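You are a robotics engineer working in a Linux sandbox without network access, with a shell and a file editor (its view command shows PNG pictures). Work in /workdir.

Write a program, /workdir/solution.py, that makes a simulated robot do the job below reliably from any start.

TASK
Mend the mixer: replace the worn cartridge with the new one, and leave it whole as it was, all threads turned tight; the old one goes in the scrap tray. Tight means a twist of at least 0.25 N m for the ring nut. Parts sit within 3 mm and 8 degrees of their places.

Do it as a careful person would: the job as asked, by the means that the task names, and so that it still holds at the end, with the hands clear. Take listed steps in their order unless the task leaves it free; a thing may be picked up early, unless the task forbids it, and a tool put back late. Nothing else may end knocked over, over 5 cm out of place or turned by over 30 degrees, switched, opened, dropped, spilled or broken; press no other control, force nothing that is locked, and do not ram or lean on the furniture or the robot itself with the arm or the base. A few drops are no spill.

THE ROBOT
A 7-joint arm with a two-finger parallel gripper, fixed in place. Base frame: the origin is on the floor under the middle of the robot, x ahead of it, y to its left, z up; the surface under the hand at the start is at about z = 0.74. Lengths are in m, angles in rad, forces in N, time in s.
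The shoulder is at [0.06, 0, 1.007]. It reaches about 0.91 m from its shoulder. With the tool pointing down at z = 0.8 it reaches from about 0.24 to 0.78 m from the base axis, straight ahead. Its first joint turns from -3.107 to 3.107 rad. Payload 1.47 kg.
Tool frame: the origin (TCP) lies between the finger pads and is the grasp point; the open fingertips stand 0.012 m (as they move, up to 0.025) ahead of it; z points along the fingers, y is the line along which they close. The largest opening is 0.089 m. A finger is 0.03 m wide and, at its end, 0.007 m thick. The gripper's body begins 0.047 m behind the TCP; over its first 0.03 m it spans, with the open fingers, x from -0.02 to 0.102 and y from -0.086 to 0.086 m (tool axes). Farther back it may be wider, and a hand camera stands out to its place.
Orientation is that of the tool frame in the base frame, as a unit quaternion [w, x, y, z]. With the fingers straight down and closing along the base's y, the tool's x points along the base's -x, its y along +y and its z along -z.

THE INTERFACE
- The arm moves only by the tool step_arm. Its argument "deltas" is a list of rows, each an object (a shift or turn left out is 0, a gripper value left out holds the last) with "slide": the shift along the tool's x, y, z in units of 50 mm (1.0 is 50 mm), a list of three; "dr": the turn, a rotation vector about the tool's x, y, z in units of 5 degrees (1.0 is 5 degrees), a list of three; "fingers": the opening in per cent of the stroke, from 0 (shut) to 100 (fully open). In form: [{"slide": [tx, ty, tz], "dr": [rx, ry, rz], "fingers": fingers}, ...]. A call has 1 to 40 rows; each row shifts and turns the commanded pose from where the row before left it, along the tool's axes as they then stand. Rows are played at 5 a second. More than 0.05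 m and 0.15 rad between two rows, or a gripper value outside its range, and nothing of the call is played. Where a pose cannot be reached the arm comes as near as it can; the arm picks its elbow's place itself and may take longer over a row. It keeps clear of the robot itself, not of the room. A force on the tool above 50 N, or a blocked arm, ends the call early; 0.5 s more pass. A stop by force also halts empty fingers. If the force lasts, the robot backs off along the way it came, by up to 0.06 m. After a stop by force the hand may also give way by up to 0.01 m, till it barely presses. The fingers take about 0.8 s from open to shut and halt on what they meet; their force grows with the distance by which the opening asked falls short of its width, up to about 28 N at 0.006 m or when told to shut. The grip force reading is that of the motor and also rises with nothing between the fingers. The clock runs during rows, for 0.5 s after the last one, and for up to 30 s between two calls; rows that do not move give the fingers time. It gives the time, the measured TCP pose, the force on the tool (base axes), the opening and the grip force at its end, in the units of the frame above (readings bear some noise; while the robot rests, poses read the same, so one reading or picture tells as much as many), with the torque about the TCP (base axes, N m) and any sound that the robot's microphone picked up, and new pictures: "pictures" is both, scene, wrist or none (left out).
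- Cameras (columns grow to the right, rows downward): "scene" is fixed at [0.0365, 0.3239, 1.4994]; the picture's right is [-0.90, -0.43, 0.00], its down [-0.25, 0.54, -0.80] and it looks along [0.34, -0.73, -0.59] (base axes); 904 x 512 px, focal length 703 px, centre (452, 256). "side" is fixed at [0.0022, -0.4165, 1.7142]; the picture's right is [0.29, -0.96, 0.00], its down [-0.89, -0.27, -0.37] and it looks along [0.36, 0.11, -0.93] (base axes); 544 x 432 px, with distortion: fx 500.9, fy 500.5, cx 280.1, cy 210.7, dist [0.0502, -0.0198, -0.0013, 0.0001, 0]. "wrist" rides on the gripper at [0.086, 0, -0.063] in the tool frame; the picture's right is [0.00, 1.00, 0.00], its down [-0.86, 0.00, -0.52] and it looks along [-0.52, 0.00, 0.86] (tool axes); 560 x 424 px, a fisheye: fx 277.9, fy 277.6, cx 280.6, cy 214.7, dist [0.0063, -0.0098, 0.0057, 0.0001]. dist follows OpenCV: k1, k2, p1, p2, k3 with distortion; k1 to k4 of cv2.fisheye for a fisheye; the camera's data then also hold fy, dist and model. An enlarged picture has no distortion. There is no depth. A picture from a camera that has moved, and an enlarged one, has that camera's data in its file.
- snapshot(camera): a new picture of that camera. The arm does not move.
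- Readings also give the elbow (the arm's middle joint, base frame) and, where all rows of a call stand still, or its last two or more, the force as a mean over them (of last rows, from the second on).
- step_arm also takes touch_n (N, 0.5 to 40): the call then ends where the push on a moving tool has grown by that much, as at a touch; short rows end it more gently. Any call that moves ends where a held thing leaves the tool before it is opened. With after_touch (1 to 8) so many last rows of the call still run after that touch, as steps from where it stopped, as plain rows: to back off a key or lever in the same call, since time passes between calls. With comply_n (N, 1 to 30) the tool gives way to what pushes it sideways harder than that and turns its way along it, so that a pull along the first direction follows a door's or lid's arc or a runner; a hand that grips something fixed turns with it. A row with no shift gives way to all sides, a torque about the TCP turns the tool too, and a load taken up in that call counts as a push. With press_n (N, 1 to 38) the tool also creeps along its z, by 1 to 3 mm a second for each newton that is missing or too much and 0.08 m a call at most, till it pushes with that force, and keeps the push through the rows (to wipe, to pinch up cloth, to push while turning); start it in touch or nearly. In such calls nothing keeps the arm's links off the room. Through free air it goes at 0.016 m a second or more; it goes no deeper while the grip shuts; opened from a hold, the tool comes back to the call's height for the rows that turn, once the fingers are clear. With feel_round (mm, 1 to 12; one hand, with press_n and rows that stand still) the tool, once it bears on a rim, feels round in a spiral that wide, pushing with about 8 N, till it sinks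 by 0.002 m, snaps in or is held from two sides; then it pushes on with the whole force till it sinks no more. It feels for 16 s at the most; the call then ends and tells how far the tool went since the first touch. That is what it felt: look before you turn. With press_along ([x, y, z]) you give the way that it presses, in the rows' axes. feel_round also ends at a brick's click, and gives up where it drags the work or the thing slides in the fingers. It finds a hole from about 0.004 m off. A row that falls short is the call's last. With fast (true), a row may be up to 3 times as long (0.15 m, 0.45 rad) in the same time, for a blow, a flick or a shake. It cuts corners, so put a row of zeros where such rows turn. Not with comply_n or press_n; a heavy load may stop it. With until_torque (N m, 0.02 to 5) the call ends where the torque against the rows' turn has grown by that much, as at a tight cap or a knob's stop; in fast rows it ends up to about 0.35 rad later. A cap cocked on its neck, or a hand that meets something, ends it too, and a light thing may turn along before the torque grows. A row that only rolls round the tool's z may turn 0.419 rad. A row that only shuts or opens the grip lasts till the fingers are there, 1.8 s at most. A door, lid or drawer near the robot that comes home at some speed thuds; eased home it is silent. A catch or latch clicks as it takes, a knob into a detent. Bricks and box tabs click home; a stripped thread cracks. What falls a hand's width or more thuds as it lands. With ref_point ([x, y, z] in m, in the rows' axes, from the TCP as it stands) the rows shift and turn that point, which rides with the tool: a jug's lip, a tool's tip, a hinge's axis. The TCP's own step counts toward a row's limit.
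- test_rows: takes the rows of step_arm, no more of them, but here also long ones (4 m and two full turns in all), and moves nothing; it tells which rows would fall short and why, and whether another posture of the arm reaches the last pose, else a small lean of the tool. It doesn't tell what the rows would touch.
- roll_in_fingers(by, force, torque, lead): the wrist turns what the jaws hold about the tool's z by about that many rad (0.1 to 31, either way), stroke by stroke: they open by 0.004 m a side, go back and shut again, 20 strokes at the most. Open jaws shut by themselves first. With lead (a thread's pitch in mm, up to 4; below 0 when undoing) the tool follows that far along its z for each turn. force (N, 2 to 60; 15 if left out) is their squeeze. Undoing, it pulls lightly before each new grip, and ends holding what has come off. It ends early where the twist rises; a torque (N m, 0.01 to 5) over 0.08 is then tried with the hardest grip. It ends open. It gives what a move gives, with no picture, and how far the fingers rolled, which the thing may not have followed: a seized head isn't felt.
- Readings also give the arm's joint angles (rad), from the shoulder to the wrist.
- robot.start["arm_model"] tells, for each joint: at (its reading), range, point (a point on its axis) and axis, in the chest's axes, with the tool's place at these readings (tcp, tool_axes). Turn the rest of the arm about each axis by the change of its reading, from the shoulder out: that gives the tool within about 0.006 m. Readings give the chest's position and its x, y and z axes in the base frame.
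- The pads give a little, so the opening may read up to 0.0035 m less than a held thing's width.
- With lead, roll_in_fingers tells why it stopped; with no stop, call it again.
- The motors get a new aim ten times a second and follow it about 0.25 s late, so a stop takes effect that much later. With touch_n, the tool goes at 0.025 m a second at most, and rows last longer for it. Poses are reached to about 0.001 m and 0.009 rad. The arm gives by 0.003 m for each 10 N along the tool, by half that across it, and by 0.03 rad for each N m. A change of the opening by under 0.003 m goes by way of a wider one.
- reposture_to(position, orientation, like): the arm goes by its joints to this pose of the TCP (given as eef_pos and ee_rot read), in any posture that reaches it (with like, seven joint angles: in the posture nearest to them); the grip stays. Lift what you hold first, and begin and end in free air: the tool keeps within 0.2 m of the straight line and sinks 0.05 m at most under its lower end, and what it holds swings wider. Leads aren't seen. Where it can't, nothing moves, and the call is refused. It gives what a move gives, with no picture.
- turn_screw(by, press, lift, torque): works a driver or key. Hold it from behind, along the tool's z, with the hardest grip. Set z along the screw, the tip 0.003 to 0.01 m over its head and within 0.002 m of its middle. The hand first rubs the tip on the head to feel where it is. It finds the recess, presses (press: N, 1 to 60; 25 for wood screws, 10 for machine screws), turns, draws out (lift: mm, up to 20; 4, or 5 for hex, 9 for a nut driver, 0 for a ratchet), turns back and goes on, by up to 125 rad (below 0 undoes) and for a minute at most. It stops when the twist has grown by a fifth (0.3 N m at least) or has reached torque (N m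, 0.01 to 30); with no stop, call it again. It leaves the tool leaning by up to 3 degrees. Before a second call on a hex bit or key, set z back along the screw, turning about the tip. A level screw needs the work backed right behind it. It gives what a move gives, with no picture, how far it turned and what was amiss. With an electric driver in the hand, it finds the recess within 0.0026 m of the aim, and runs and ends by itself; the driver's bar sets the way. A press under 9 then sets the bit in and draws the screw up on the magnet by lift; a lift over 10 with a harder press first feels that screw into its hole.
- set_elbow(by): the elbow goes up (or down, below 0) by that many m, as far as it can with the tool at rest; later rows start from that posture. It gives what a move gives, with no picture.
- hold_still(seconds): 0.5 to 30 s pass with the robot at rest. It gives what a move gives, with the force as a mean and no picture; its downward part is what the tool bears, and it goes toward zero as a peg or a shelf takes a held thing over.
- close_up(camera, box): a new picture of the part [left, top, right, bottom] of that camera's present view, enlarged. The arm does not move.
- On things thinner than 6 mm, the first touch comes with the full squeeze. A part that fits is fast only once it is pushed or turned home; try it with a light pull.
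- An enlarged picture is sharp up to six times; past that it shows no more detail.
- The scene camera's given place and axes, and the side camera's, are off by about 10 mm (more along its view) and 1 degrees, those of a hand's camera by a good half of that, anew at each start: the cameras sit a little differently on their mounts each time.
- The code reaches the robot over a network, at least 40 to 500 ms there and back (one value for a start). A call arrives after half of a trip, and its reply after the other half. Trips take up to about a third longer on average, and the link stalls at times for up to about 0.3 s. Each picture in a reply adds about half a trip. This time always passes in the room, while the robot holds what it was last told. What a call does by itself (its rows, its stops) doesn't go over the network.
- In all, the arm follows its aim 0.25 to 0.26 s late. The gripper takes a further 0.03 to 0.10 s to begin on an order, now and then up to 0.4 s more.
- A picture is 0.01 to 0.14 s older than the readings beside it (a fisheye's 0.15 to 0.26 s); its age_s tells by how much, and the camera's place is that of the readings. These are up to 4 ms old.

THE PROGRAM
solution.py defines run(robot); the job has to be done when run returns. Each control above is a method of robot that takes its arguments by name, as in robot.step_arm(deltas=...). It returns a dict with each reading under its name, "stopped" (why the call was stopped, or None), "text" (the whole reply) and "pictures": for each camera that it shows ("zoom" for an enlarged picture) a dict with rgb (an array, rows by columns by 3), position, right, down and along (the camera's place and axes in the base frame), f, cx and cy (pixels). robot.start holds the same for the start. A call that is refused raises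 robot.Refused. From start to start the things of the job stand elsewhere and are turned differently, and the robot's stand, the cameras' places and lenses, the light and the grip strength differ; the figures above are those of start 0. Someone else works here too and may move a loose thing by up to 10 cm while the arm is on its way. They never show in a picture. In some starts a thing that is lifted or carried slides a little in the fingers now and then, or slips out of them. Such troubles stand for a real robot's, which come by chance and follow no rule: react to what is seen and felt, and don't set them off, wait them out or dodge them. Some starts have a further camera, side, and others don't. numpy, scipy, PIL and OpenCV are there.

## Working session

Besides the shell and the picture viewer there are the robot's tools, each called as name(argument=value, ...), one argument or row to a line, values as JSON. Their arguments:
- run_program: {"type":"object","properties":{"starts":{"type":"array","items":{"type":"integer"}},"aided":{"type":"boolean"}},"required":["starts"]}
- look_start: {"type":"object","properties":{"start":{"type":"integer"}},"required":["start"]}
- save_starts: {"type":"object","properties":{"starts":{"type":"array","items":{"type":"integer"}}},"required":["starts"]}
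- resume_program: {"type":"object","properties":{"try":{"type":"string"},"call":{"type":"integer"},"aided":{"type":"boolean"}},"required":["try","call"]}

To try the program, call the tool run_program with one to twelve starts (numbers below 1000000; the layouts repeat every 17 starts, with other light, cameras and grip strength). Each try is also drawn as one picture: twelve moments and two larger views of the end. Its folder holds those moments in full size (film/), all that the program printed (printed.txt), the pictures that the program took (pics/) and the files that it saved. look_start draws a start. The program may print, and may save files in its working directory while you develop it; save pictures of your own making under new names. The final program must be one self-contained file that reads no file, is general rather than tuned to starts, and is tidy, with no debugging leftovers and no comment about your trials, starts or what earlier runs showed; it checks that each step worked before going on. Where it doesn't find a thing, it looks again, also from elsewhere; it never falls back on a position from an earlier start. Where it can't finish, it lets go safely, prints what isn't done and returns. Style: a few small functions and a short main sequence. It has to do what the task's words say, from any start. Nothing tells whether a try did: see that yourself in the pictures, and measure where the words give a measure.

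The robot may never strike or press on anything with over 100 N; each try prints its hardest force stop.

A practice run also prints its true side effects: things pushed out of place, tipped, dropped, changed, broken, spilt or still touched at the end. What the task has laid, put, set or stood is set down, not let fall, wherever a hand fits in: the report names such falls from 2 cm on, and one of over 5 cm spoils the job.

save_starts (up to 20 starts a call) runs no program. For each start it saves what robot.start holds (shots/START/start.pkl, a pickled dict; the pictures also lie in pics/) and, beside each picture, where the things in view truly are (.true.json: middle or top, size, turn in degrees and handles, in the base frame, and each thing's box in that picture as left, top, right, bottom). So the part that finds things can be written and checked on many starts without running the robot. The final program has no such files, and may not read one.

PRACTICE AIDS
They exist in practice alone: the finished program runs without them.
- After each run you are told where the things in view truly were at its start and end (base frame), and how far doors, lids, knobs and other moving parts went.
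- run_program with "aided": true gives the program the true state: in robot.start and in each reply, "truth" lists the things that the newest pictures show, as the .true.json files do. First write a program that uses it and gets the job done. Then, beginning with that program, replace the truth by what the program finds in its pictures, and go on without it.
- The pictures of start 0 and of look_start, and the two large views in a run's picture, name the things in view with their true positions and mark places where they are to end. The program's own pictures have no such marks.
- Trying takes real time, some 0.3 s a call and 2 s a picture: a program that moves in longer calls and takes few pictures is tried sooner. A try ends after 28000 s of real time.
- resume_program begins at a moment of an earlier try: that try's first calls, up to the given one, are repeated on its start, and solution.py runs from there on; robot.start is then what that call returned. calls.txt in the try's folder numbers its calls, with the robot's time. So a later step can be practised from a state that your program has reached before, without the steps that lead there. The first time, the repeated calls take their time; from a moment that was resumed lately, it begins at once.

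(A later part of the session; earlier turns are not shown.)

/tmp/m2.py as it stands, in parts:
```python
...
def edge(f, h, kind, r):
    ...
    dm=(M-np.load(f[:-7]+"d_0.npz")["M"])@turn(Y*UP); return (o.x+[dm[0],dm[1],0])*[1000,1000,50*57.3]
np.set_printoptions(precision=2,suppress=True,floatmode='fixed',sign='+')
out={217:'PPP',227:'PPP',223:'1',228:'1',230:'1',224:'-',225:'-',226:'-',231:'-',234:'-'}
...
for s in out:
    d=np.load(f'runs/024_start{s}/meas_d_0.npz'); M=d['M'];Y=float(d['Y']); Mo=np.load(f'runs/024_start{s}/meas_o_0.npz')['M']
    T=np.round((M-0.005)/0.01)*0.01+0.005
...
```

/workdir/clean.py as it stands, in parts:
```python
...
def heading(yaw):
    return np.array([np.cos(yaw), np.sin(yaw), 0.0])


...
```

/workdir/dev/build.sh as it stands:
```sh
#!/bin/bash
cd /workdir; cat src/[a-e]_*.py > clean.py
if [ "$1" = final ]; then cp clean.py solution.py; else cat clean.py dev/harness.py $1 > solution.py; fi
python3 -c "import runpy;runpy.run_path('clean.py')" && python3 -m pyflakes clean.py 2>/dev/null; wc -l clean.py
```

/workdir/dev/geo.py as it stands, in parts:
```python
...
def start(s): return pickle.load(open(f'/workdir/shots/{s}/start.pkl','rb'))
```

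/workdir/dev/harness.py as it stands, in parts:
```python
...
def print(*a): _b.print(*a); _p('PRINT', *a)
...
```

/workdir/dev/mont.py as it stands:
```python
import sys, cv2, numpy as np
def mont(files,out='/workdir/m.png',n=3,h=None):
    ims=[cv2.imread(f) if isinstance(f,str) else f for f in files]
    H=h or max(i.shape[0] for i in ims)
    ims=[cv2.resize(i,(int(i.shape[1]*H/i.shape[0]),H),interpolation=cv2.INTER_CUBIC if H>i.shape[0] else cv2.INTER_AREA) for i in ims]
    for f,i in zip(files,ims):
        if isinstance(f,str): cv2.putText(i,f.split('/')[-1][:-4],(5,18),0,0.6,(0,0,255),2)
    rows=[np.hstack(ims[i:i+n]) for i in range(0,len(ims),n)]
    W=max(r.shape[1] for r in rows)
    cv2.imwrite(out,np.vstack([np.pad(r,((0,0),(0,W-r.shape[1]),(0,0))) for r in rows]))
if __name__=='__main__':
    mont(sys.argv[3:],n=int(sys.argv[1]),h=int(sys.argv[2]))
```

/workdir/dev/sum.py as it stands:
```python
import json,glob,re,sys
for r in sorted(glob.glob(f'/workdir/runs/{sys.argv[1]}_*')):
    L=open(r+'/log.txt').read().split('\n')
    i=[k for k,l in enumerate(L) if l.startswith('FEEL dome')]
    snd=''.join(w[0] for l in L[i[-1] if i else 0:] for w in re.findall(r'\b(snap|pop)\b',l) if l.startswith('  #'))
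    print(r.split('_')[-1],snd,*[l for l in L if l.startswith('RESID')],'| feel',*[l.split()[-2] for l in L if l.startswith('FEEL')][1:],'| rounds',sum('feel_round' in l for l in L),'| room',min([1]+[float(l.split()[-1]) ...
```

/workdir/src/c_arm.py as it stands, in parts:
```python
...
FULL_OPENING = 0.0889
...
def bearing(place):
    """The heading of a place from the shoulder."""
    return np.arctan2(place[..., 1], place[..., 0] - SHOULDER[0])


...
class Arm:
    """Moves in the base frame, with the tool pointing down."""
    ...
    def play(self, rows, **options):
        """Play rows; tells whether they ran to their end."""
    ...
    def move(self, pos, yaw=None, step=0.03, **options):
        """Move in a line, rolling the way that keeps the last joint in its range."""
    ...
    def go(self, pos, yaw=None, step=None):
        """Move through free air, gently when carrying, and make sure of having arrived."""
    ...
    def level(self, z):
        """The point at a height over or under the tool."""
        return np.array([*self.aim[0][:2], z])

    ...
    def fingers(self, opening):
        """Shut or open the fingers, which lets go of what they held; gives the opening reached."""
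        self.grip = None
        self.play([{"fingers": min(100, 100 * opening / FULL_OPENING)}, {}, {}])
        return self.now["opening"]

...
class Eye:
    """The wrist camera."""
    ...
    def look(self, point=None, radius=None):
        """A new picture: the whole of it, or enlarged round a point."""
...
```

run_program(
  starts=[212,237,238,239,240,241,242,243,244,245,247,248],
  aided=true,
)

```text
start 212: the program ran to its end; ended at 780 s after 500 calls; force stops 0; side effects: none; picture: runs/033_start212/film.png
truly, at the start (base frame, m): new cartridge middle [0.364, 0.438, 0.777], turned -15.0 degrees; dome cover middle [0.415, 0.535, 0.843], turned 0.0 degrees; mixer handle middle [0.451, 0.535, 0.878], turned 0.0 degrees; scrap top [0.546, 0.433, 0.744], turned -82.0 degrees; carrier handle middle [0.177, 0.365, 0.828], turned 0.0 degrees; scrap tray middle [0.546, 0.433, 0.754], turned -82.0 degrees
truly, at the end (base frame, m): new cartridge middle [0.415, 0.535, 0.84], turned 0.0 degrees; dome cover middle [0.415, 0.535, 0.843], turned 0.0 degrees; mixer handle middle [0.451, 0.535, 0.878], turned 0.0 degrees; worn cartridge middle [0.545, 0.434, 0.781], turned 68.0 degrees; scrap top [0.546, 0.433, 0.744], turned -82.0 degrees; scrap tray middle [0.546, 0.433, 0.754], turned -82.0 degrees; tap leaflet middle [0.422, 0.801, 0.873], turned 16.0 degrees; carrier handle middle [0.177, 0.365, 0.828], turned 0.0 degrees; yellow hood middle [0.155, 0.535, 0.763], turned 0.0 degrees; pink hood middle [0.155, 0.455, 0.763], turned 0.0 degrees; green hood middle [0.155, 0.62, 0.763], turned 0.0 degrees; vent insert middle [0.107, 0.365, 0.749], turned 0.0 degrees
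The mixer is mended.

start 237: the program ran to its end; ended at 833 s after 479 calls; force stops 0; side effects: none; picture: runs/033_start237/film.png
truly, at the start (base frame, m): new cartridge middle [0.32, -0.602, 0.777], turned -159.0 degrees; dome cover middle [0.435, -0.465, 0.843], turned -90.0 degrees; mixer handle middle [0.435, -0.501, 0.878], turned -90.0 degrees; scrap top [0.287, -0.435, 0.744], turned 58.0 degrees; carrier handle middle [0.265, -0.227, 0.828], turned -90.0 degrees; scrap tray middle [0.287, -0.435, 0.754], turned 58.0 degrees; vent insert middle [0.265, -0.157, 0.749], turned -90.0 degrees; pink hood middle [0.355, -0.205, 0.763], turned -90.0 degrees; vent insert middle [0.265, -0.091, 0.749], turned -90.0 degrees
truly, at the end (base frame, m): new cartridge middle [0.435, -0.465, 0.84], turned 90.0 degrees; dome cover middle [0.435, -0.465, 0.843], turned -97.0 degrees; mixer handle middle [0.435, -0.501, 0.878], turned -91.0 degrees; worn cartridge middle [0.287, -0.435, 0.781], turned -90.0 degrees; scrap top [0.287, -0.435, 0.744], turned 58.0 degrees; scrap tray middle [0.287, -0.435, 0.754], turned 58.0 degrees; tap leaflet middle [0.713, -0.464, 0.873], turned -100.0 degrees; carrier handle middle [0.265, -0.227, 0.828], turned -90.0 degrees; yellow hood middle [0.435, -0.205, 0.763], turned -90.0 degrees; pink hood middle [0.355, -0.205, 0.763], turned -90.0 degrees; green hood middle [0.52, -0.205, 0.763], turned -90.0 degrees; vent insert middle [0.265, -0.157, 0.749], turned -90.0 degrees
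The mixer is mended.

start 238: the program ran to its end; ended at 793 s after 456 calls; force stops 0; side effects: none; picture: runs/033_start238/film.png
truly, at the start (base frame, m): new cartridge middle [0.248, -0.276, 0.777], turned 17.0 degrees; dome cover middle [0.435, -0.265, 0.843], turned -90.0 degrees; mixer handle middle [0.435, -0.301, 0.878], turned -90.0 degrees; scrap top [0.407, -0.417, 0.744], turned 114.0 degrees; carrier handle middle [0.265, -0.027, 0.828], turned -90.0 degrees; tap leaflet middle [0.643, -0.272, 0.873], turned -88.0 degrees; yellow hood middle [0.435, -0.005, 0.763], turned -90.0 degrees; pink hood middle [0.355, -0.005, 0.763], turned -90.0 degrees; green hood middle [0.52, -0.005, 0.763], turned -90.0 degrees
truly, at the end (base frame, m): new cartridge middle [0.435, -0.265, 0.84], turned -90.0 degrees; dome cover middle [0.435, -0.265, 0.843], turned -90.0 degrees; mixer handle middle [0.435, -0.301, 0.878], turned -90.0 degrees; worn cartridge middle [0.399, -0.422, 0.781], turned 23.0 degrees; scrap top [0.407, -0.417, 0.744], turned 114.0 degrees; tap leaflet middle [0.643, -0.272, 0.873], turned -88.0 degrees; scrap tray middle [0.407, -0.417, 0.754], turned 114.0 degrees; carrier handle middle [0.265, -0.027, 0.828], turned -90.0 degrees; yellow hood middle [0.435, -0.005, 0.763], turned -90.0 degrees; pink hood middle [0.355, -0.005, 0.763], turned -90.0 degrees; green hood middle [0.52, -0.005, 0.763], turned -90.0 degrees; vent insert middle [0.265, 0.043, 0.749], turned -90.0 degrees
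Setback: the ring nut is no longer where it was
The mixer is mended.

start 239: the program ran to its end; ended at 856 s after 497 calls; force stops 0; side effects: none; picture: runs/033_start239/film.png
truly, at the start (base frame, m): new cartridge middle [0.659, 0.331, 0.777], turned 148.0 degrees; dome cover middle [0.465, 0.485, 0.843], turned 0.0 degrees; mixer handle middle [0.501, 0.485, 0.878], turned 0.0 degrees; scrap top [0.517, 0.345, 0.744], turned -92.0 degrees; carrier handle middle [0.227, 0.315, 0.828], turned 0.0 degrees; pink hood middle [0.205, 0.405, 0.763], turned 0.0 degrees; yellow hood middle [0.205, 0.485, 0.763], turned 0.0 degrees; scrap tray middle [0.517, 0.345, 0.754], turned -92.0 degrees; green hood middle [0.205, 0.57, 0.763], turned 0.0 degrees; vent insert middle [0.157, 0.315, 0.749], turned 0.0 degrees; green collar middle [0.09, 0.41, 0.749], turned 0.0 degrees; vent insert middle [0.091, 0.315, 0.749], turned 0.0 degrees
truly, at the end (base frame, m): new cartridge middle [0.465, 0.485, 0.84], turned -180.0 degrees; dome cover middle [0.465, 0.485, 0.843], turned 0.0 degrees; mixer handle middle [0.501, 0.485, 0.878], turned 1.0 degrees; worn cartridge middle [0.521, 0.344, 0.781], turned 45.0 degrees; scrap top [0.517, 0.345, 0.744], turned -92.0 degrees; scrap tray middle [0.517, 0.345, 0.754], turned -92.0 degrees; tap leaflet middle [0.477, 0.745, 0.873], turned 5.0 degrees; carrier handle middle [0.227, 0.315, 0.828], turned 0.0 degrees; yellow hood middle [0.205, 0.485, 0.763], turned 0.0 degrees; pink hood middle [0.205, 0.405, 0.763], turned 0.0 degrees; green hood middle [0.205, 0.57, 0.763], turned 0.0 degrees; vent insert middle [0.157, 0.315, 0.749], turned 0.0 degrees
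The mixer is mended.

start 240: the program ran to its end; ended at 775 s after 452 calls; force stops 0; side effects: none; picture: runs/033_start240/film.png
truly, at the start (base frame, m): new cartridge middle [0.302, -0.25, 0.777], turned 65.0 degrees; dome cover middle [0.435, -0.265, 0.843], turned -90.0 degrees; mixer handle middle [0.435, -0.301, 0.878], turned -90.0 degrees; scrap top [0.323, -0.363, 0.744], turned 12.0 degrees; scrap tray middle [0.323, -0.363, 0.754], turned 12.0 degrees
truly, at the end (base frame, m): new cartridge middle [0.435, -0.265, 0.84], turned -90.0 degrees; dome cover middle [0.435, -0.265, 0.843], turned -90.0 degrees; mixer handle middle [0.435, -0.301, 0.878], turned -90.0 degrees; worn cartridge middle [0.319, -0.363, 0.781], turned -40.0 degrees; scrap top [0.323, -0.363, 0.744], turned 12.0 degrees; scrap tray middle [0.323, -0.363, 0.754], turned 12.0 degrees; tap leaflet middle [0.696, -0.307, 0.873], turned -90.0 degrees; carrier handle middle [0.265, -0.027, 0.828], turned -90.0 degrees; yellow hood middle [0.435, -0.005, 0.763], turned -90.0 degrees; pink hood middle [0.355, -0.005, 0.763], turned -90.0 degrees; green hood middle [0.52, -0.005, 0.763], turned -90.0 degrees; vent insert middle [0.265, 0.043, 0.749], turned -90.0 degrees
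The mixer is mended.

start 241: the program ran to its end; ended at 406 s after 237 calls; force stops 0; side effects: none; picture: runs/033_start241/film.png
truly, at the start (base frame, m): new cartridge middle [0.554, 0.483, 0.777], turned 91.0 degrees; dome cover middle [0.365, 0.585, 0.843], turned 0.0 degrees; mixer handle middle [0.401, 0.585, 0.878], turned 0.0 degrees; scrap top [0.36, 0.434, 0.744], turned -20.0 degrees; carrier handle middle [0.127, 0.415, 0.828], turned 0.0 degrees; scrap tray middle [0.36, 0.434, 0.754], turned -20.0 degrees
truly, at the end (base frame, m): new cartridge middle [0.554, 0.483, 0.777], turned 91.0 degrees; dome cover middle [0.365, 0.585, 0.843], turned 0.0 degrees; mixer handle middle [0.028, 0.596, 0.77], turned 137.0 degrees; worn cartridge middle [0.365, 0.585, 0.84], turned 0.0 degrees; scrap top [0.36, 0.434, 0.744], turned -20.0 degrees; scrap tray middle [0.36, 0.434, 0.754], turned -20.0 degrees; tap leaflet middle [0.385, 0.859, 0.873], turned 1.0 degrees; carrier handle middle [0.127, 0.415, 0.828], turned 0.0 degrees; yellow hood middle [0.109, 0.595, 0.763], turned -6.0 degrees; green hood middle [0.105, 0.67, 0.763], turned 0.0 degrees; pink hood middle [0.075, 0.503, 0.763], turned 14.0 degrees; vent insert middle [0.057, 0.415, 0.749], turned 0.0 degrees
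Setback: the handle slipped out of the fingers
Setback: the handle was not found
Setback: the handle is not on the mixer
Setback: the handle was not found
Setback: the handle is not on the mixer
Setback: the handle was not found
Not done: take off the handle; take off the dome; unscrew the ring nut; put the worn cartridge in the scrap tray; put in the new cartridge; screw the ring nut tight; put on the dome; put on the handle

start 242: the program ran to its end; ended at 341 s after 232 calls; force stops 0; side effects: none; picture: runs/033_start242/film.png
truly, at the start (base frame, m): new cartridge middle [0.241, 0.375, 0.777], turned -15.0 degrees; dome cover middle [0.365, 0.485, 0.843], turned 0.0 degrees; mixer handle middle [0.401, 0.485, 0.878], turned 0.0 degrees; scrap top [0.554, 0.442, 0.744], turned -178.0 degrees; carrier handle middle [0.127, 0.315, 0.828], turned 0.0 degrees
truly, at the end (base frame, m): new cartridge middle [0.241, 0.375, 0.777], turned -15.0 degrees; dome cover middle [0.365, 0.485, 0.843], turned 0.0 degrees; mixer handle middle [0.235, 0.458, 0.753], turned 102.0 degrees; worn cartridge middle [0.365, 0.485, 0.84], turned 0.0 degrees; scrap top [0.554, 0.442, 0.744], turned -178.0 degrees; tap leaflet middle [0.376, 0.714, 0.873], turned -5.0 degrees; scrap tray middle [0.554, 0.442, 0.754], turned -178.0 degrees; carrier handle middle [0.127, 0.315, 0.828], turned 0.0 degrees; yellow hood middle [0.105, 0.485, 0.763], turned 0.0 degrees; pink hood middle [0.105, 0.405, 0.763], turned 0.0 degrees; green hood middle [0.105, 0.57, 0.763], turned 0.0 degrees; vent insert middle [0.057, 0.315, 0.749], turned 0.0 degrees
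Setback: the handle slipped out of the fingers
Setback: the handle was not found
Setback: the handle is not on the mixer
Setback: the handle was not found
Setback: the handle is not on the mixer
Setback: the handle was not found
Not done: take off the handle; take off the dome; unscrew the ring nut; put the worn cartridge in the scrap tray; put in the new cartridge; screw the ring nut tight; put on the dome; put on the handle

start 243: the program ran to its end; ended at 790 s after 463 calls; force stops 0; side effects: none; picture: runs/033_start243/film.png
truly, at the start (base frame, m): new cartridge middle [0.424, 0.354, 0.777], turned 7.0 degrees; dome cover middle [0.315, 0.535, 0.843], turned 0.0 degrees; mixer handle middle [0.351, 0.535, 0.878], turned 0.0 degrees; scrap top [0.443, 0.515, 0.744], turned 69.0 degrees; carrier handle middle [0.077, 0.365, 0.828], turned 0.0 degrees; scrap tray middle [0.443, 0.515, 0.754], turned 69.0 degrees
truly, at the end (base frame, m): new cartridge middle [0.315, 0.535, 0.84], turned 0.0 degrees; dome cover middle [0.315, 0.535, 0.843], turned 0.0 degrees; mixer handle middle [0.351, 0.535, 0.878], turned 0.0 degrees; worn cartridge middle [0.462, 0.495, 0.781], turned -67.0 degrees; scrap top [0.443, 0.515, 0.744], turned 69.0 degrees; tap leaflet middle [0.313, 0.76, 0.873], turned -6.0 degrees; scrap tray middle [0.443, 0.515, 0.754], turned 69.0 degrees; carrier handle middle [0.077, 0.365, 0.828], turned 0.0 degrees; yellow hood middle [0.055, 0.535, 0.763], turned 0.0 degrees; pink hood middle [0.055, 0.455, 0.763], turned 0.0 degrees; green hood middle [0.055, 0.62, 0.763], turned 0.0 degrees; vent insert middle [0.007, 0.365, 0.749], turned 0.0 degrees
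The mixer is mended.

start 244: the program ran to its end; ended at 779 s after 424 calls; force stops 0; side effects: none; picture: runs/033_start244/film.png
truly, at the start (base frame, m): new cartridge middle [0.26, -0.354, 0.777], turned 38.0 degrees; dome cover middle [0.435, -0.415, 0.843], turned -90.0 degrees; mixer handle middle [0.435, -0.451, 0.878], turned -90.0 degrees; scrap top [0.316, -0.571, 0.744], turned -20.0 degrees; carrier handle middle [0.265, -0.177, 0.828], turned -90.0 degrees; yellow hood middle [0.435, -0.155, 0.763], turned -90.0 degrees; pink hood middle [0.355, -0.155, 0.763], turned -90.0 degrees; green hood middle [0.52, -0.155, 0.763], turned -90.0 degrees; green collar middle [0.36, -0.04, 0.749], turned -90.0 degrees; vent insert middle [0.265, -0.107, 0.749], turned -90.0 degrees; vent insert middle [0.265, -0.041, 0.749], turned -90.0 degrees
truly, at the end (base frame, m): new cartridge middle [0.435, -0.415, 0.84], turned -90.0 degrees; dome cover middle [0.435, -0.415, 0.843], turned -90.0 degrees; mixer handle middle [0.435, -0.451, 0.878], turned -90.0 degrees; worn cartridge middle [0.315, -0.573, 0.781], turned -90.0 degrees; scrap top [0.316, -0.572, 0.744], turned -20.0 degrees; tap leaflet middle [0.641, -0.432, 0.873], turned -105.0 degrees; scrap tray middle [0.316, -0.572, 0.754], turned -20.0 degrees; carrier handle middle [0.265, -0.177, 0.828], turned -90.0 degrees; yellow hood middle [0.435, -0.155, 0.763], turned -90.0 degrees; pink hood middle [0.355, -0.155, 0.763], turned -90.0 degrees; green hood middle [0.52, -0.155, 0.763], turned -90.0 degrees; vent insert middle [0.265, -0.107, 0.749], turned -90.0 degrees
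The mixer is mended.

start 245: the program ran to its end; ended at 832 s after 441 calls; force stops 0; side effects: none; picture: runs/033_start245/film.png
truly, at the start (base frame, m): new cartridge middle [0.3, -0.529, 0.777], turned -108.0 degrees; dome cover middle [0.435, -0.365, 0.843], turned -90.0 degrees; mixer handle middle [0.435, -0.401, 0.878], turned -90.0 degrees; scrap top [0.476, -0.497, 0.744], turned -154.0 degrees; carrier handle middle [0.265, -0.127, 0.828], turned -90.0 degrees; pink hood middle [0.355, -0.105, 0.763], turned -90.0 degrees; yellow hood middle [0.435, -0.105, 0.763], turned -90.0 degrees; vent insert middle [0.265, -0.057, 0.749], turned -90.0 degrees; scrap tray middle [0.476, -0.497, 0.754], turned -154.0 degrees
truly, at the end (base frame, m): new cartridge middle [0.435, -0.365, 0.84], turned 90.0 degrees; dome cover middle [0.435, -0.365, 0.843], turned -90.0 degrees; mixer handle middle [0.436, -0.401, 0.878], turned -88.0 degrees; worn cartridge middle [0.49, -0.503, 0.781], turned 0.0 degrees; scrap top [0.476, -0.497, 0.744], turned -154.0 degrees; scrap tray middle [0.476, -0.497, 0.754], turned -154.0 degrees; tap leaflet middle [0.689, -0.37, 0.873], turned -95.0 degrees; carrier handle middle [0.265, -0.127, 0.828], turned -90.0 degrees; yellow hood middle [0.435, -0.105, 0.763], turned -90.0 degrees; pink hood middle [0.355, -0.105, 0.763], turned -90.0 degrees; green hood middle [0.52, -0.105, 0.763], turned -90.0 degrees; vent insert middle [0.265, -0.057, 0.749], turned -90.0 degrees
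The mixer is mended.

start 247: the program ran to its end; ended at 868 s after 436 calls; force stops 0; side effects: none; picture: runs/033_start247/film.png
truly, at the start (base frame, m): new cartridge middle [0.233, -0.541, 0.777], turned 154.0 degrees; dome cover middle [0.435, -0.415, 0.843], turned -90.0 degrees; mixer handle middle [0.435, -0.451, 0.878], turned -90.0 degrees; scrap top [0.3, -0.419, 0.744], turned 119.0 degrees; carrier handle middle [0.265, -0.177, 0.828], turned -90.0 degrees; pink hood middle [0.355, -0.155, 0.763], turned -90.0 degrees; yellow hood middle [0.435, -0.155, 0.763], turned -90.0 degrees; green collar middle [0.36, -0.04, 0.749], turned -90.0 degrees; vent insert middle [0.265, -0.107, 0.749], turned -90.0 degrees; green hood middle [0.52, -0.155, 0.763], turned -90.0 degrees; vent insert middle [0.265, -0.041, 0.749], turned -90.0 degrees; pink collar middle [0.36, 0.045, 0.749], turned -90.0 degrees; vent insert middle [0.265, 0.025, 0.749], turned -90.0 degrees; bottle carrier middle [0.482, 0.045, 0.753], turned -90.0 degrees; bottle teat middle [0.265, 0.114, 0.758], turned -90.0 degrees; yellow collar middle [0.36, 0.13, 0.749], turned -90.0 degrees
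truly, at the end (base frame, m): new cartridge middle [0.435, -0.415, 0.84], turned 90.0 degrees; dome cover middle [0.435, -0.415, 0.843], turned -91.0 degrees; mixer handle middle [0.435, -0.451, 0.878], turned -90.0 degrees; worn cartridge middle [0.305, -0.422, 0.781], turned -90.0 degrees; scrap top [0.3, -0.419, 0.744], turned 119.0 degrees; scrap tray middle [0.3, -0.419, 0.754], turned 119.0 degrees; carrier handle middle [0.265, -0.177, 0.828], turned -90.0 degrees; yellow hood middle [0.435, -0.155, 0.763], turned -90.0 degrees; pink hood middle [0.355, -0.155, 0.763], turned -90.0 degrees; green hood middle [0.52, -0.155, 0.763], turned -90.0 degrees; tap leaflet middle [0.761, -0.435, 0.873], turned -93.0 degrees; vent insert middle [0.265, -0.107, 0.749], turned -90.0 degrees
The mixer is mended.

start 248: the program ran to its end; ended at 858 s after 456 calls; force stops 0; side effects: none; picture: runs/033_start248/film.png
truly, at the start (base frame, m): new cartridge middle [0.427, 0.409, 0.777], turned 142.0 degrees; dome cover middle [0.415, 0.485, 0.843], turned 0.0 degrees; mixer handle middle [0.451, 0.485, 0.878], turned 0.0 degrees; scrap top [0.594, 0.471, 0.744], turned 122.0 degrees; carrier handle middle [0.177, 0.315, 0.828], turned 0.0 degrees; pink hood middle [0.155, 0.405, 0.763], turned 0.0 degrees; vent insert middle [0.107, 0.315, 0.749], turned 0.0 degrees; yellow hood middle [0.155, 0.485, 0.763], turned 0.0 degrees
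truly, at the end (base frame, m): new cartridge middle [0.415, 0.485, 0.84], turned 180.0 degrees; dome cover middle [0.415, 0.485, 0.843], turned 1.0 degrees; mixer handle middle [0.451, 0.485, 0.878], turned 1.0 degrees; worn cartridge middle [0.579, 0.452, 0.781], turned 113.0 degrees; scrap top [0.594, 0.471, 0.744], turned 122.0 degrees; scrap tray middle [0.594, 0.471, 0.754], turned 122.0 degrees; carrier handle middle [0.177, 0.315, 0.828], turned 0.0 degrees; tap leaflet middle [0.428, 0.799, 0.873], turned -1.0 degrees; pink hood middle [0.155, 0.405, 0.763], turned 0.0 degrees; green hood middle [0.155, 0.57, 0.763], turned 0.0 degrees; vent insert middle [0.107, 0.315, 0.749], turned 0.0 degrees
Setback: the new cartridge slipped out of the fingers
The mixer is mended.
```

```bash
cd /workdir; python3 dev/sum.py 033 | cut -c1-170; for s in 241 242 248; do f=runs/033_start$s/log.txt; n=$(grep -n "slipped" $f | head -1 | cut -d: -f1); sed -n "$((n-5)),$((n+1))p" $f | grep -v "^PIC" | cut -c1-210; done
cat > /tmp/m4.py <<'E'
import sys,glob,os
exec(open('/tmp/m2.py').read().split("np.set_printoptions")[0])
np.set_printoptions(precision=2,suppress=True,floatmode='fixed',sign='+')
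for d in sorted(glob.glob(f'runs/{sys.argv[1]}_*')):
    if not os.path.exists(d+'/meas_d_0.npz'): continue
    r={t:np.mean([edge(f'{d}/meas_{t}_{k}.npz',0.138,'sq',0.0043) for k in (0,1)],0)[:2] for t in 'obd'}
    print(d[-3:],'b',r['b']-r['o'],'d',r['d']-r['o'], '%.2f'%np.linalg.norm(r['d']-r['o']))
E
python3 /tmp/m4.py 033; grep -h ROCK runs/033_start24[78]/log.txt
```

```text
start212 s | feel 0.1 -0.0 0.4 0.3 0.3 0.2 -0.0 -0.1 | rounds 1 | room -0.007 | park
start237 s | feel -0.1 0.1 0.5 0.5 0.3 0.3 -0.1 -0.1 | rounds 2 | room 0.007 | park
start238 s | feel 0.1 0.2 0.3 0.4 0.4 0.5 0.2 0.1 | rounds 0 | room 0.004 | park
start239 s | feel -0.0 0.1 0.5 0.4 0.4 0.2 -0.0 -0.2 | rounds 2 | room 0.01 | park
start240 s | feel 0.1 0.3 0.3 0.4 0.7 0.3 0.2 -0.1 | rounds 0 | room 0.008 | park
start241 p | feel -0.0 -8.7 -8.6 | rounds 0 | room 0.018 | park
start242 p | feel -0.1 -8.4 -8.6 | rounds 0 | room 0.016 | park
start243 s | feel -0.2 0.3 0.2 0.1 0.1 0.2 0.2 0.0 | rounds 1 | room 0.008 | park
start244 s | feel -0.0 -0.0 0.4 0.2 0.3 0.2 0.1 -0.1 | rounds 0 | room 0.004 | park
start245 sps | feel -0.1 -0.0 0.3 0.5 0.2 0.4 -0.1 0.0 | rounds 0 | room 0.012 | park
start247 s | feel 0.2 0.2 0.5 0.3 0.3 0.6 0.2 0.2 | rounds 0 | room -0.012 | park
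start248 s | feel 0.0 -0.1 0.4 0.3 0.2 0.4 0.2 0.1 | rounds 0 | room -0.017 | park
POSE handle 1480 [-0.159 -0.042] yaw 1 room 0.018
  #56 step park>travel t111 [0.2045, 0.5456, 0.9602] y-0.2 F [0.3, -0.8, -1.2] T 0.0 o 0.0376 j -0.035 1.309  
  #57 step park t112 [0.205, 0.5458, 0.9603] y-0.2 F [0.3, 0.2, -0.5] T 0.03 o 0.0376 j -0.035 1.309  
  #59 step park>set_down t116 [0.2051, 0.5458, 0.8502] y-0.2 F [-0.1, -0.4, -1.0] T 0.01 o 0.0001 j -0.061 1.295  stopped in row 11: the held thing left the tool; the commanded pose is
PRINT Setback: the handle slipped out of the fingers
  #60 step recover t117 [0.205, 0.5461, 0.8512] y-0.2 F [0.1, 0.4, -0.1] T 0.0 o 0.0182 j -0.061 1.295  
  #57 step park>travel t101 [0.3652, 0.4842, 0.9601] y-68.0 F [0.7, -0.4, -0.4] T -0.02 o 0.0376 j 0.033 2.206  
  #58 step park>travel t103 [0.3749, 0.3744, 0.9605] y-67.7 F [0.1, 1.0, -0.6] T 0.02 o 0.0376 j -0.01 2.059  
  #59 step park t104 [0.375, 0.3745, 0.9604] y-67.7 F [0.8, 0.6, -1.3] T 0.0 o 0.0376 j -0.01 2.059  
  #61 step park>set_down t107 [0.3744, 0.3743, 0.8656] y-67.7 F [-0.8, 0.5, -0.9] T -0.02 o 0.0002 j 0.0 2.054  stopped in row 10: the held thing left the tool; the commanded pose is
PRINT Setback: the handle slipped out of the fingers
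  #62 step recover t108 [0.3749, 0.375, 0.867] y-67.7 F [-0.7, -1.0, 0.0] T 0.0 o 0.018 j 0.0 2.054  
  #195 step pick_from_mat>grasp t415 [0.4264, 0.4093, 0.8455] y-38.0 F [-0.4, 0.6, -0.3] T 0.02 o 0.0269 j 0.11 1.543  
  #196 step pick_from_mat>grasp touch_n t417 [0.4266, 0.4085, 0.8233] y-38.0 F [-0.6, -0.4, 0.0] T 0.03 o 0.0269 j 0.106 1.546  
  #197 step pick_from_mat>grasp t418 [0.4267, 0.4086, 0.8237] y-38.0 F [-0.5, 1.0, -0.8] T -0.01 o 0.0093 j 0.106 1.546  
  #198 step pick_from_mat>lift t420 [0.4271, 0.4093, 0.8364] y-38.0 F [0.0, -0.1, -1.3] T 0.0 o 0.0093 j 0.108 1.545  
  #199 step pick_from_mat>lift t422 [0.4263, 0.4091, 0.9109] y-38.0 F [0.1, 0.0, 0.7] T -0.01 o 0.0 j 0.117 1.534  stopped in row 8: the held thing left the tool; the commanded pose is 
PRINT Setback: the new cartridge slipped out of the fingers
  #200 step recover t424 [0.4259, 0.4086, 0.9094] y-38.1 F [-0.3, 0.2, 0.9] T 0.03 o 0.0182 j 0.117 1.534  
212 b [+0.44 +0.26] d [+0.26 +0.23] 0.34
237 b [+0.26 +0.05] d [-0.02 +0.29] 0.29
238 b [+0.30 +0.12] d [+0.09 +0.24] 0.26
239 b [-0.14 -0.10] d [-0.17 +0.00] 0.17
240 b [+0.37 +0.09] d [+0.27 +0.12] 0.29
243 b [+0.06 +0.11] d [+0.09 +0.02] 0.10
244 b [+0.38 -0.09] d [+0.25 +0.16] 0.30
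245 b [+0.38 -0.01] d [+0.40 +0.05] 0.41
247 b [+0.29 -0.06] d [+0.25 +0.16] 0.30
248 b [+0.04 +0.06] d [+0.19 -0.08] 0.21
ROCK [ 435.2153 -414.8063  888.4565] [ 435.2124 -414.8063  888.4565]
ROCK [ 435.2124 -414.8063  888.4565] [ 435.3003 -414.8065  888.4565]
ROCK [ 435.2153 -414.8063  888.4565] [ 435.2155 -414.7744  888.4565]
ROCK [ 435.2155 -414.7744  888.4565] [ 435.2156 -414.7423  888.4565]
ROCK [414.9677 485.0753 888.6567] [414.9673 485.0513 888.6567]
ROCK [414.9673 485.0513 888.6567] [414.9679 485.0858 888.6567]
ROCK [414.9677 485.0753 888.6567] [414.8371 485.0767 888.6567]
ROCK [414.8371 485.0767 888.6567] [414.7935 485.077  888.6567]
```

```bash
cd /workdir && cat > dev/x_slip.py <<'E'

OPEN = 0.0
def _run(robot):
    robot.start['pictures'] = robot.snapshot(camera='wrist')['pictures']
    arm = Arm(robot); eye = Eye(arm)
    if OPEN: arm.play([{'fingers': 100 * OPEN / FULL_OPENING}, {}, {}])
    print('grip', arm.now.get('finger_force'), arm.now['opening'])
    arm.move(arm.level(0.787), step=0.012); print(arm.pos, arm.now['stopped']); arm.play([{}] * 10)
    arm.fingers(0.06); arm.go(arm.level(1.0)); robot.snapshot(camera='scene'); robot.snapshot(camera='wrist')
    t = _truth['mixer handle']; print(t); p = np.array(t['centre'])
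    for k, yaw in enumerate((bearing(p), bearing(p) + 1.57)):
        arm.go(np.array([p[0], p[1], 0.93]) - 0.04 * heading(yaw), yaw)
        cv2.imwrite('h%d.png' % k, eye.look(p, 0.06).camera['rgb'][..., ::-1])
E
dev/build.sh dev/x_slip.py
```

```text
977 clean.py
```

resume_program(
  try="033_start242",
  call=59,
  aided=true,
)

```text
start 242: the program ran to its end; ended at 122 s after 13 calls; force stops 0; side effects: none; picture: runs/034_start242/film.png
truly, at the start (base frame, m): new cartridge middle [0.241, 0.375, 0.777], turned -15.0 degrees; dome cover middle [0.365, 0.485, 0.843], turned 0.0 degrees; mixer handle middle [0.401, 0.485, 0.878], turned 0.0 degrees; scrap top [0.554, 0.442, 0.744], turned -178.0 degrees; carrier handle middle [0.127, 0.315, 0.828], turned 0.0 degrees
truly, at the end (base frame, m): new cartridge middle [0.241, 0.375, 0.777], turned -15.0 degrees; ring nut middle [0.365, 0.485, 0.837], turned 0.0 degrees; dome cover middle [0.365, 0.485, 0.843], turned 0.0 degrees; mixer handle middle [0.342, 0.344, 0.754], turned -56.0 degrees; worn cartridge middle [0.365, 0.485, 0.84], turned 0.0 degrees; scrap top [0.554, 0.442, 0.744], turned -178.0 degrees; carrier handle middle [0.127, 0.315, 0.828], turned 0.0 degrees; scrap tray middle [0.554, 0.442, 0.754], turned -178.0 degrees; pink hood middle [0.105, 0.405, 0.763], turned 0.0 degrees; yellow hood middle [0.105, 0.485, 0.763], turned 0.0 degrees; vent insert middle [0.057, 0.315, 0.749], turned 0.0 degrees; tap leaflet middle [0.376, 0.714, 0.873], turned -5.0 degrees; green hood middle [0.105, 0.57, 0.763], turned 0.0 degrees; vent insert middle [-0.009, 0.315, 0.749], turned 0.0 degrees; green collar middle [-0.01, 0.41, 0.749], turned 0.0 degrees
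grip 28.0 0.0376
[0.3746 0.3746 0.8649] stopped in row 10: the held thing left the tool; the commanded pose is now the measured one
{'name': 'mixer handle', 'centre': [0.342, 0.344, 0.754], 'size': [0.11, 0.038, 0.035], 'yaw': -56.0, 'tilt': 90, 'foot_top_z': [0.727, 0.78], 'n': 7}
```

```bash
cd /workdir && sed -i 's/^OPEN = .*/OPEN = 0.0345/' dev/x_slip.py && dev/build.sh dev/x_slip.py
```

```text
977 clean.py
```

resume_program(
  try="033_start242",
  call=59,
  aided=true,
)

```text
start 242: the program ran to its end; ended at 125 s after 14 calls; force stops 0; side effects: none; picture: runs/035_start242/film.png
truly, at the start (base frame, m): new cartridge middle [0.241, 0.375, 0.777], turned -15.0 degrees; dome cover middle [0.365, 0.485, 0.843], turned 0.0 degrees; mixer handle middle [0.401, 0.485, 0.878], turned 0.0 degrees; scrap top [0.554, 0.442, 0.744], turned -178.0 degrees; carrier handle middle [0.127, 0.315, 0.828], turned 0.0 degrees
truly, at the end (base frame, m): new cartridge middle [0.241, 0.375, 0.777], turned -15.0 degrees; ring nut middle [0.365, 0.485, 0.837], turned 0.0 degrees; dome cover middle [0.365, 0.485, 0.843], turned 0.0 degrees; mixer handle middle [0.389, 0.337, 0.758], turned -67.0 degrees; worn cartridge middle [0.365, 0.485, 0.84], turned 0.0 degrees; scrap top [0.554, 0.442, 0.744], turned -178.0 degrees; scrap tray middle [0.554, 0.442, 0.754], turned -178.0 degrees; carrier handle middle [0.127, 0.315, 0.828], turned 0.0 degrees; pink hood middle [0.105, 0.405, 0.763], turned 0.0 degrees; yellow hood middle [0.105, 0.485, 0.763], turned 0.0 degrees; vent insert middle [0.057, 0.315, 0.749], turned 0.0 degrees; tap leaflet middle [0.376, 0.714, 0.873], turned -5.0 degrees; green hood middle [0.105, 0.57, 0.763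], turned 0.0 degrees
grip 10.0 0.0376
[0.3752 0.3746 0.7862] None
{'name': 'mixer handle', 'centre': [0.389, 0.337, 0.758], 'size': [0.11, 0.038, 0.035], 'yaw': -67.0, 'tilt': 0, 'foot_top_z': [0.74, 0.775], 'n': 8}
```

resume_program(
  try="033_start241",
  call=57,
  aided=true,
)

```text
start 241: the program ran to its end; ended at 132 s after 14 calls; force stops 0; side effects: none; picture: runs/036_start241/film.png
truly, at the start (base frame, m): new cartridge middle [0.554, 0.483, 0.777], turned 91.0 degrees; dome cover middle [0.365, 0.585, 0.843], turned 0.0 degrees; mixer handle middle [0.401, 0.585, 0.878], turned 0.0 degrees; scrap top [0.36, 0.434, 0.744], turned -20.0 degrees; carrier handle middle [0.127, 0.415, 0.828], turned 0.0 degrees; scrap tray middle [0.36, 0.434, 0.754], turned -20.0 degrees
truly, at the end (base frame, m): new cartridge middle [0.554, 0.483, 0.777], turned 91.0 degrees; dome cover middle [0.365, 0.585, 0.843], turned 0.0 degrees; mixer handle middle [0.266, 0.65, 0.754], turned 40.0 degrees; worn cartridge middle [0.365, 0.585, 0.84], turned 0.0 degrees; scrap top [0.36, 0.434, 0.744], turned -20.0 degrees; tap leaflet middle [0.385, 0.859, 0.873], turned 1.0 degrees; green hood middle [0.105, 0.67, 0.763], turned 0.0 degrees; yellow hood middle [0.105, 0.585, 0.763], turned 0.0 degrees; scrap tray middle [0.36, 0.434, 0.754], turned -20.0 degrees; pink hood middle [0.105, 0.505, 0.763], turned 0.0 degrees; carrier handle middle [0.127, 0.415, 0.828], turned 0.0 degrees; vent insert middle [0.057, 0.415, 0.749], turned 0.0 degrees; green collar middle [-0.01, 0.51, 0.749], turned 0.0 degrees; vent insert middle [-0.009, 0.415, 0.749], turned 0.0 degrees; bottle carrier middle [-0.095, 0.633, 0.753], turned 0.0 degrees
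grip 6.3 0.0377
[0.205  0.5456 0.8524] stopped in row 11: the held thing left the tool; the commanded pose is now the measured one
{'name': 'mixer handle', 'centre': [0.266, 0.65, 0.754], 'size': [0.11, 0.038, 0.035], 'yaw': 40.0, 'tilt': 90, 'foot_top_z': [0.727, 0.78], 'n': 8}
```

```bash
cd /workdir && python3 dev/mont.py 3 400 runs/034_start242/h?.png runs/035_start242/h?.png runs/036_start241/h?.png
```

```text
(no output)
```

View /workdir/m.png

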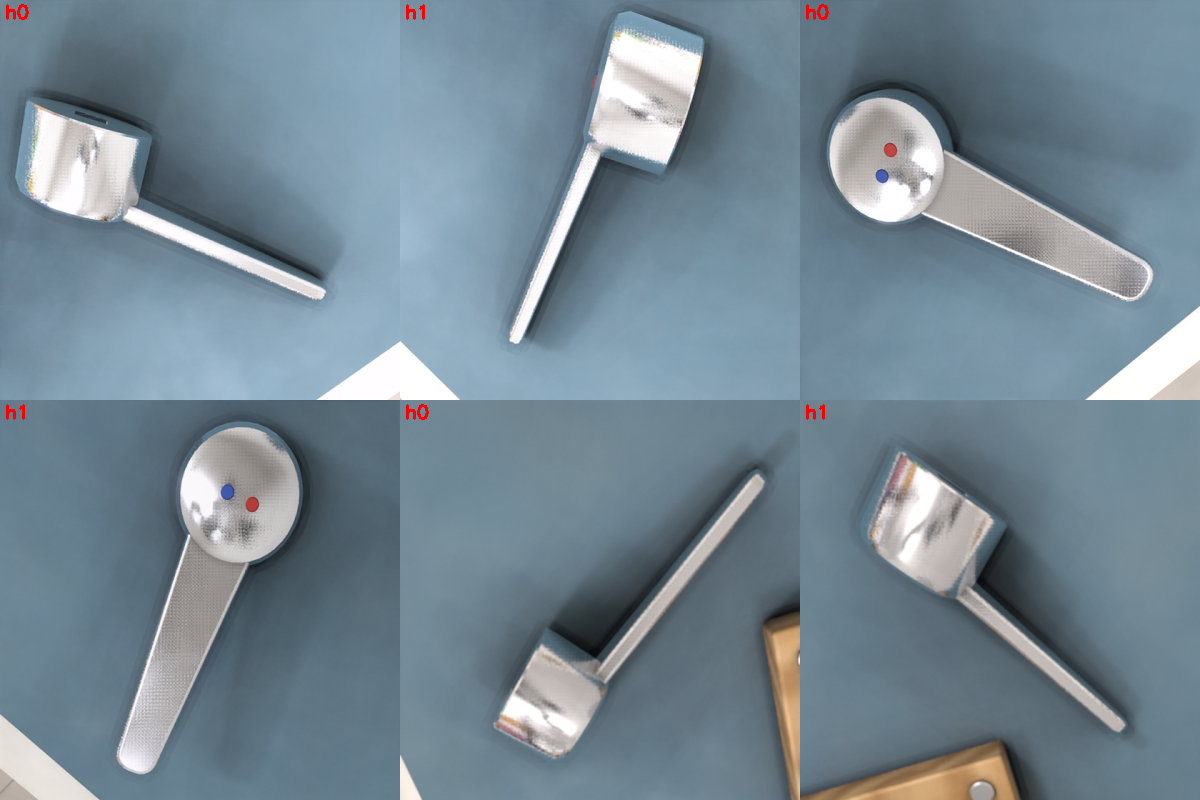

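```bash
cd /workdir && tail -2 runs/034_start242/calls.txt; ls runs/034_start242/pics; cat > dev/x_look.py <<'E'

def _run(robot):
    robot.start['pictures'] = robot.snapshot(camera='wrist')['pictures']
    arm = Arm(robot); eye = Eye(arm)
    arm.fingers(0.06); arm.go(arm.level(1.02)); robot.snapshot(camera='scene'); robot.snapshot(camera='wrist')
    for d in (1.5, -1.5):
        if _truth.get('mixer handle', {}).get('tilt', 0) < 30: arm.go(arm.pos, bearing(arm.pos) + d); robot.snapshot(camera='wrist')
    t = _truth['mixer handle']; print(t); p = np.array(t['centre'])
    for k, yaw in enumerate((bearing(p), bearing(p) + 1.57)):
        arm.go(np.array([p[0], p[1], 0.96]) - 0.04 * heading(yaw), yaw)
        cv2.imwrite('h%d.png' % k, eye.look(p, 0.075).camera['rgb'][..., ::-1])
E
dev/build.sh dev/x_look.py
```

```text
71 122.1 s step_arm
72 122.2 s close_up
075_wrist.json
075_wrist.png
082_scene.json
082_scene.png
083_wrist.json
083_wrist.png
086_zoom.json
086_zoom.png
090_zoom.json
090_zoom.png
977 clean.py
```

resume_program(
  try="033_start242",
  call=62,
  aided=true,
)

```text
start 242: the program ran to its end; ended at 133 s after 15 calls; force stops 0; side effects: none; picture: runs/037_start242/film.png
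truly, at the start (base frame, m): new cartridge middle [0.241, 0.375, 0.777], turned -15.0 degrees; dome cover middle [0.365, 0.485, 0.843], turned 0.0 degrees; mixer handle middle [0.401, 0.485, 0.878], turned 0.0 degrees; scrap top [0.554, 0.442, 0.744], turned -178.0 degrees; carrier handle middle [0.127, 0.315, 0.828], turned 0.0 degrees
truly, at the end (base frame, m): new cartridge middle [0.241, 0.375, 0.777], turned -15.0 degrees; ring nut middle [0.365, 0.485, 0.837], turned 0.0 degrees; dome cover middle [0.365, 0.485, 0.843], turned 0.0 degrees; mixer handle middle [0.384, 0.348, 0.758], turned -71.0 degrees; worn cartridge middle [0.365, 0.485, 0.84], turned 0.0 degrees; scrap top [0.554, 0.442, 0.744], turned -178.0 degrees; scrap tray middle [0.554, 0.442, 0.754], turned -178.0 degrees; carrier handle middle [0.127, 0.315, 0.828], turned 0.0 degrees; pink hood middle [0.105, 0.405, 0.763], turned 0.0 degrees; yellow hood middle [0.105, 0.485, 0.763], turned 0.0 degrees; tap leaflet middle [0.376, 0.714, 0.873], turned -5.0 degrees; vent insert middle [0.057, 0.315, 0.749], turned 0.0 degrees; green hood middle [0.105, 0.57, 0.763], turned 0.0 degrees
{'name': 'mixer handle', 'centre': [0.384, 0.348, 0.758], 'size': [0.11, 0.038, 0.035], 'yaw': -71.0, 'tilt': 0, 'foot_top_z': [0.74, 0.775], 'n': 9}
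```

resume_program(
  try="024_start219",
  call=58,
  aided=true,
)

```text
start 219: the program ran to its end; ended at 109 s after 11 calls; force stops 0; side effects: none; picture: runs/038_start219/film.png
truly, at the start (base frame, m): new cartridge middle [0.532, 0.41, 0.777], turned 115.0 degrees; dome cover middle [0.365, 0.485, 0.843], turned 0.0 degrees; mixer handle middle [0.401, 0.485, 0.878], turned 0.0 degrees; scrap top [0.326, 0.332, 0.744], turned 139.0 degrees; carrier handle middle [0.127, 0.315, 0.828], turned 0.0 degrees; green collar middle [-0.01, 0.41, 0.749], turned 0.0 degrees; pink hood middle [0.105, 0.405, 0.763], turned 0.0 degrees; vent insert middle [-0.009, 0.315, 0.749], turned 0.0 degrees; vent insert middle [0.057, 0.315, 0.749], turned 0.0 degrees; vent insert middle [-0.075, 0.315, 0.749], turned 0.0 degrees; pink collar middle [-0.095, 0.41, 0.749], turned 0.0 degrees; yellow hood middle [0.105, 0.485, 0.763], turned 0.0 degrees; bottle teat middle [-0.164, 0.315, 0.758], turned 0.0 degrees; yellow collar middle [-0.18, 0.41, 0.749], turned 0.0 degrees; bottle carrier middle [-0.095, 0.533, 0.753], turned 0.0 degrees; green hood middle [0.105, 0.57, 0.763], turned 0.0 degrees
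truly, at the end (base frame, m): new cartridge middle [0.532, 0.41, 0.777], turned 115.0 degrees; dome cover middle [0.365, 0.485, 0.843], turned 0.0 degrees; mixer handle middle [0.253, 0.572, 0.753], turned 162.0 degrees; worn cartridge middle [0.365, 0.485, 0.84], turned 0.0 degrees; scrap top [0.326, 0.332, 0.744], turned 139.0 degrees; tap leaflet middle [0.374, 0.699, 0.873], turned 2.0 degrees; green hood middle [0.105, 0.57, 0.763], turned 0.0 degrees; yellow hood middle [0.105, 0.485, 0.763], turned 0.0 degrees; pink hood middle [0.105, 0.405, 0.763], turned 0.0 degrees; scrap tray middle [0.326, 0.332, 0.754], turned 139.0 degrees; carrier handle middle [0.127, 0.315, 0.828], turned 0.0 degrees; green collar middle [-0.01, 0.41, 0.749], turned 0.0 degrees; vent insert middle [0.057, 0.315, 0.749], turned 0.0 degrees; vent insert middle [-0.009, 0.315, 0.749], turned 0.0 degrees; bottle carrier middle [-0.095, 0.533, 0.753], turned 0.0 degrees
{'name': 'mixer handle', 'centre': [0.253, 0.572, 0.753], 'size': [0.11, 0.038, 0.035], 'yaw': 162.0, 'tilt': 175, 'foot_top_z': [0.731, 0.775], 'n': 5}
```

resume_program(
  try="023_start204",
  call=64,
  aided=true,
)

```text
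start 204: the program ran to its end; ended at 126 s after 11 calls; force stops 0; side effects: none; picture: runs/039_start204/film.png
truly, at the start (base frame, m): new cartridge middle [0.248, -0.276, 0.777], turned 17.0 degrees; dome cover middle [0.435, -0.265, 0.843], turned -90.0 degrees; mixer handle middle [0.435, -0.301, 0.878], turned -90.0 degrees; scrap top [0.407, -0.417, 0.744], turned 114.0 degrees
truly, at the end (base frame, m): new cartridge middle [0.248, -0.276, 0.777], turned 17.0 degrees; ring nut middle [0.435, -0.265, 0.837], turned -90.0 degrees; dome cover middle [0.435, -0.265, 0.843], turned -90.0 degrees; mixer handle middle [0.38, -0.321, 0.754], turned -12.0 degrees; worn cartridge middle [0.435, -0.265, 0.84], turned -90.0 degrees; scrap top [0.407, -0.417, 0.744], turned 114.0 degrees; scrap tray middle [0.407, -0.417, 0.754], turned 114.0 degrees; tap leaflet middle [0.643, -0.272, 0.873], turned -88.0 degrees; carrier handle middle [0.265, -0.027, 0.828], turned -90.0 degrees; pink hood middle [0.355, -0.005, 0.763], turned -90.0 degrees; yellow hood middle [0.435, -0.005, 0.763], turned -90.0 degrees; green hood middle [0.52, -0.005, 0.763], turned -90.0 degrees
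{'name': 'mixer handle', 'centre': [0.38, -0.321, 0.754], 'size': [0.11, 0.038, 0.035], 'yaw': -12.0, 'tilt': 90, 'foot_top_z': [0.727, 0.78], 'n': 5}
```

```bash
cd /workdir && python3 dev/mont.py 3 400 runs/037*/h?.png runs/038*/h?.png runs/039*/h?.png
```

```text
(no output)
```

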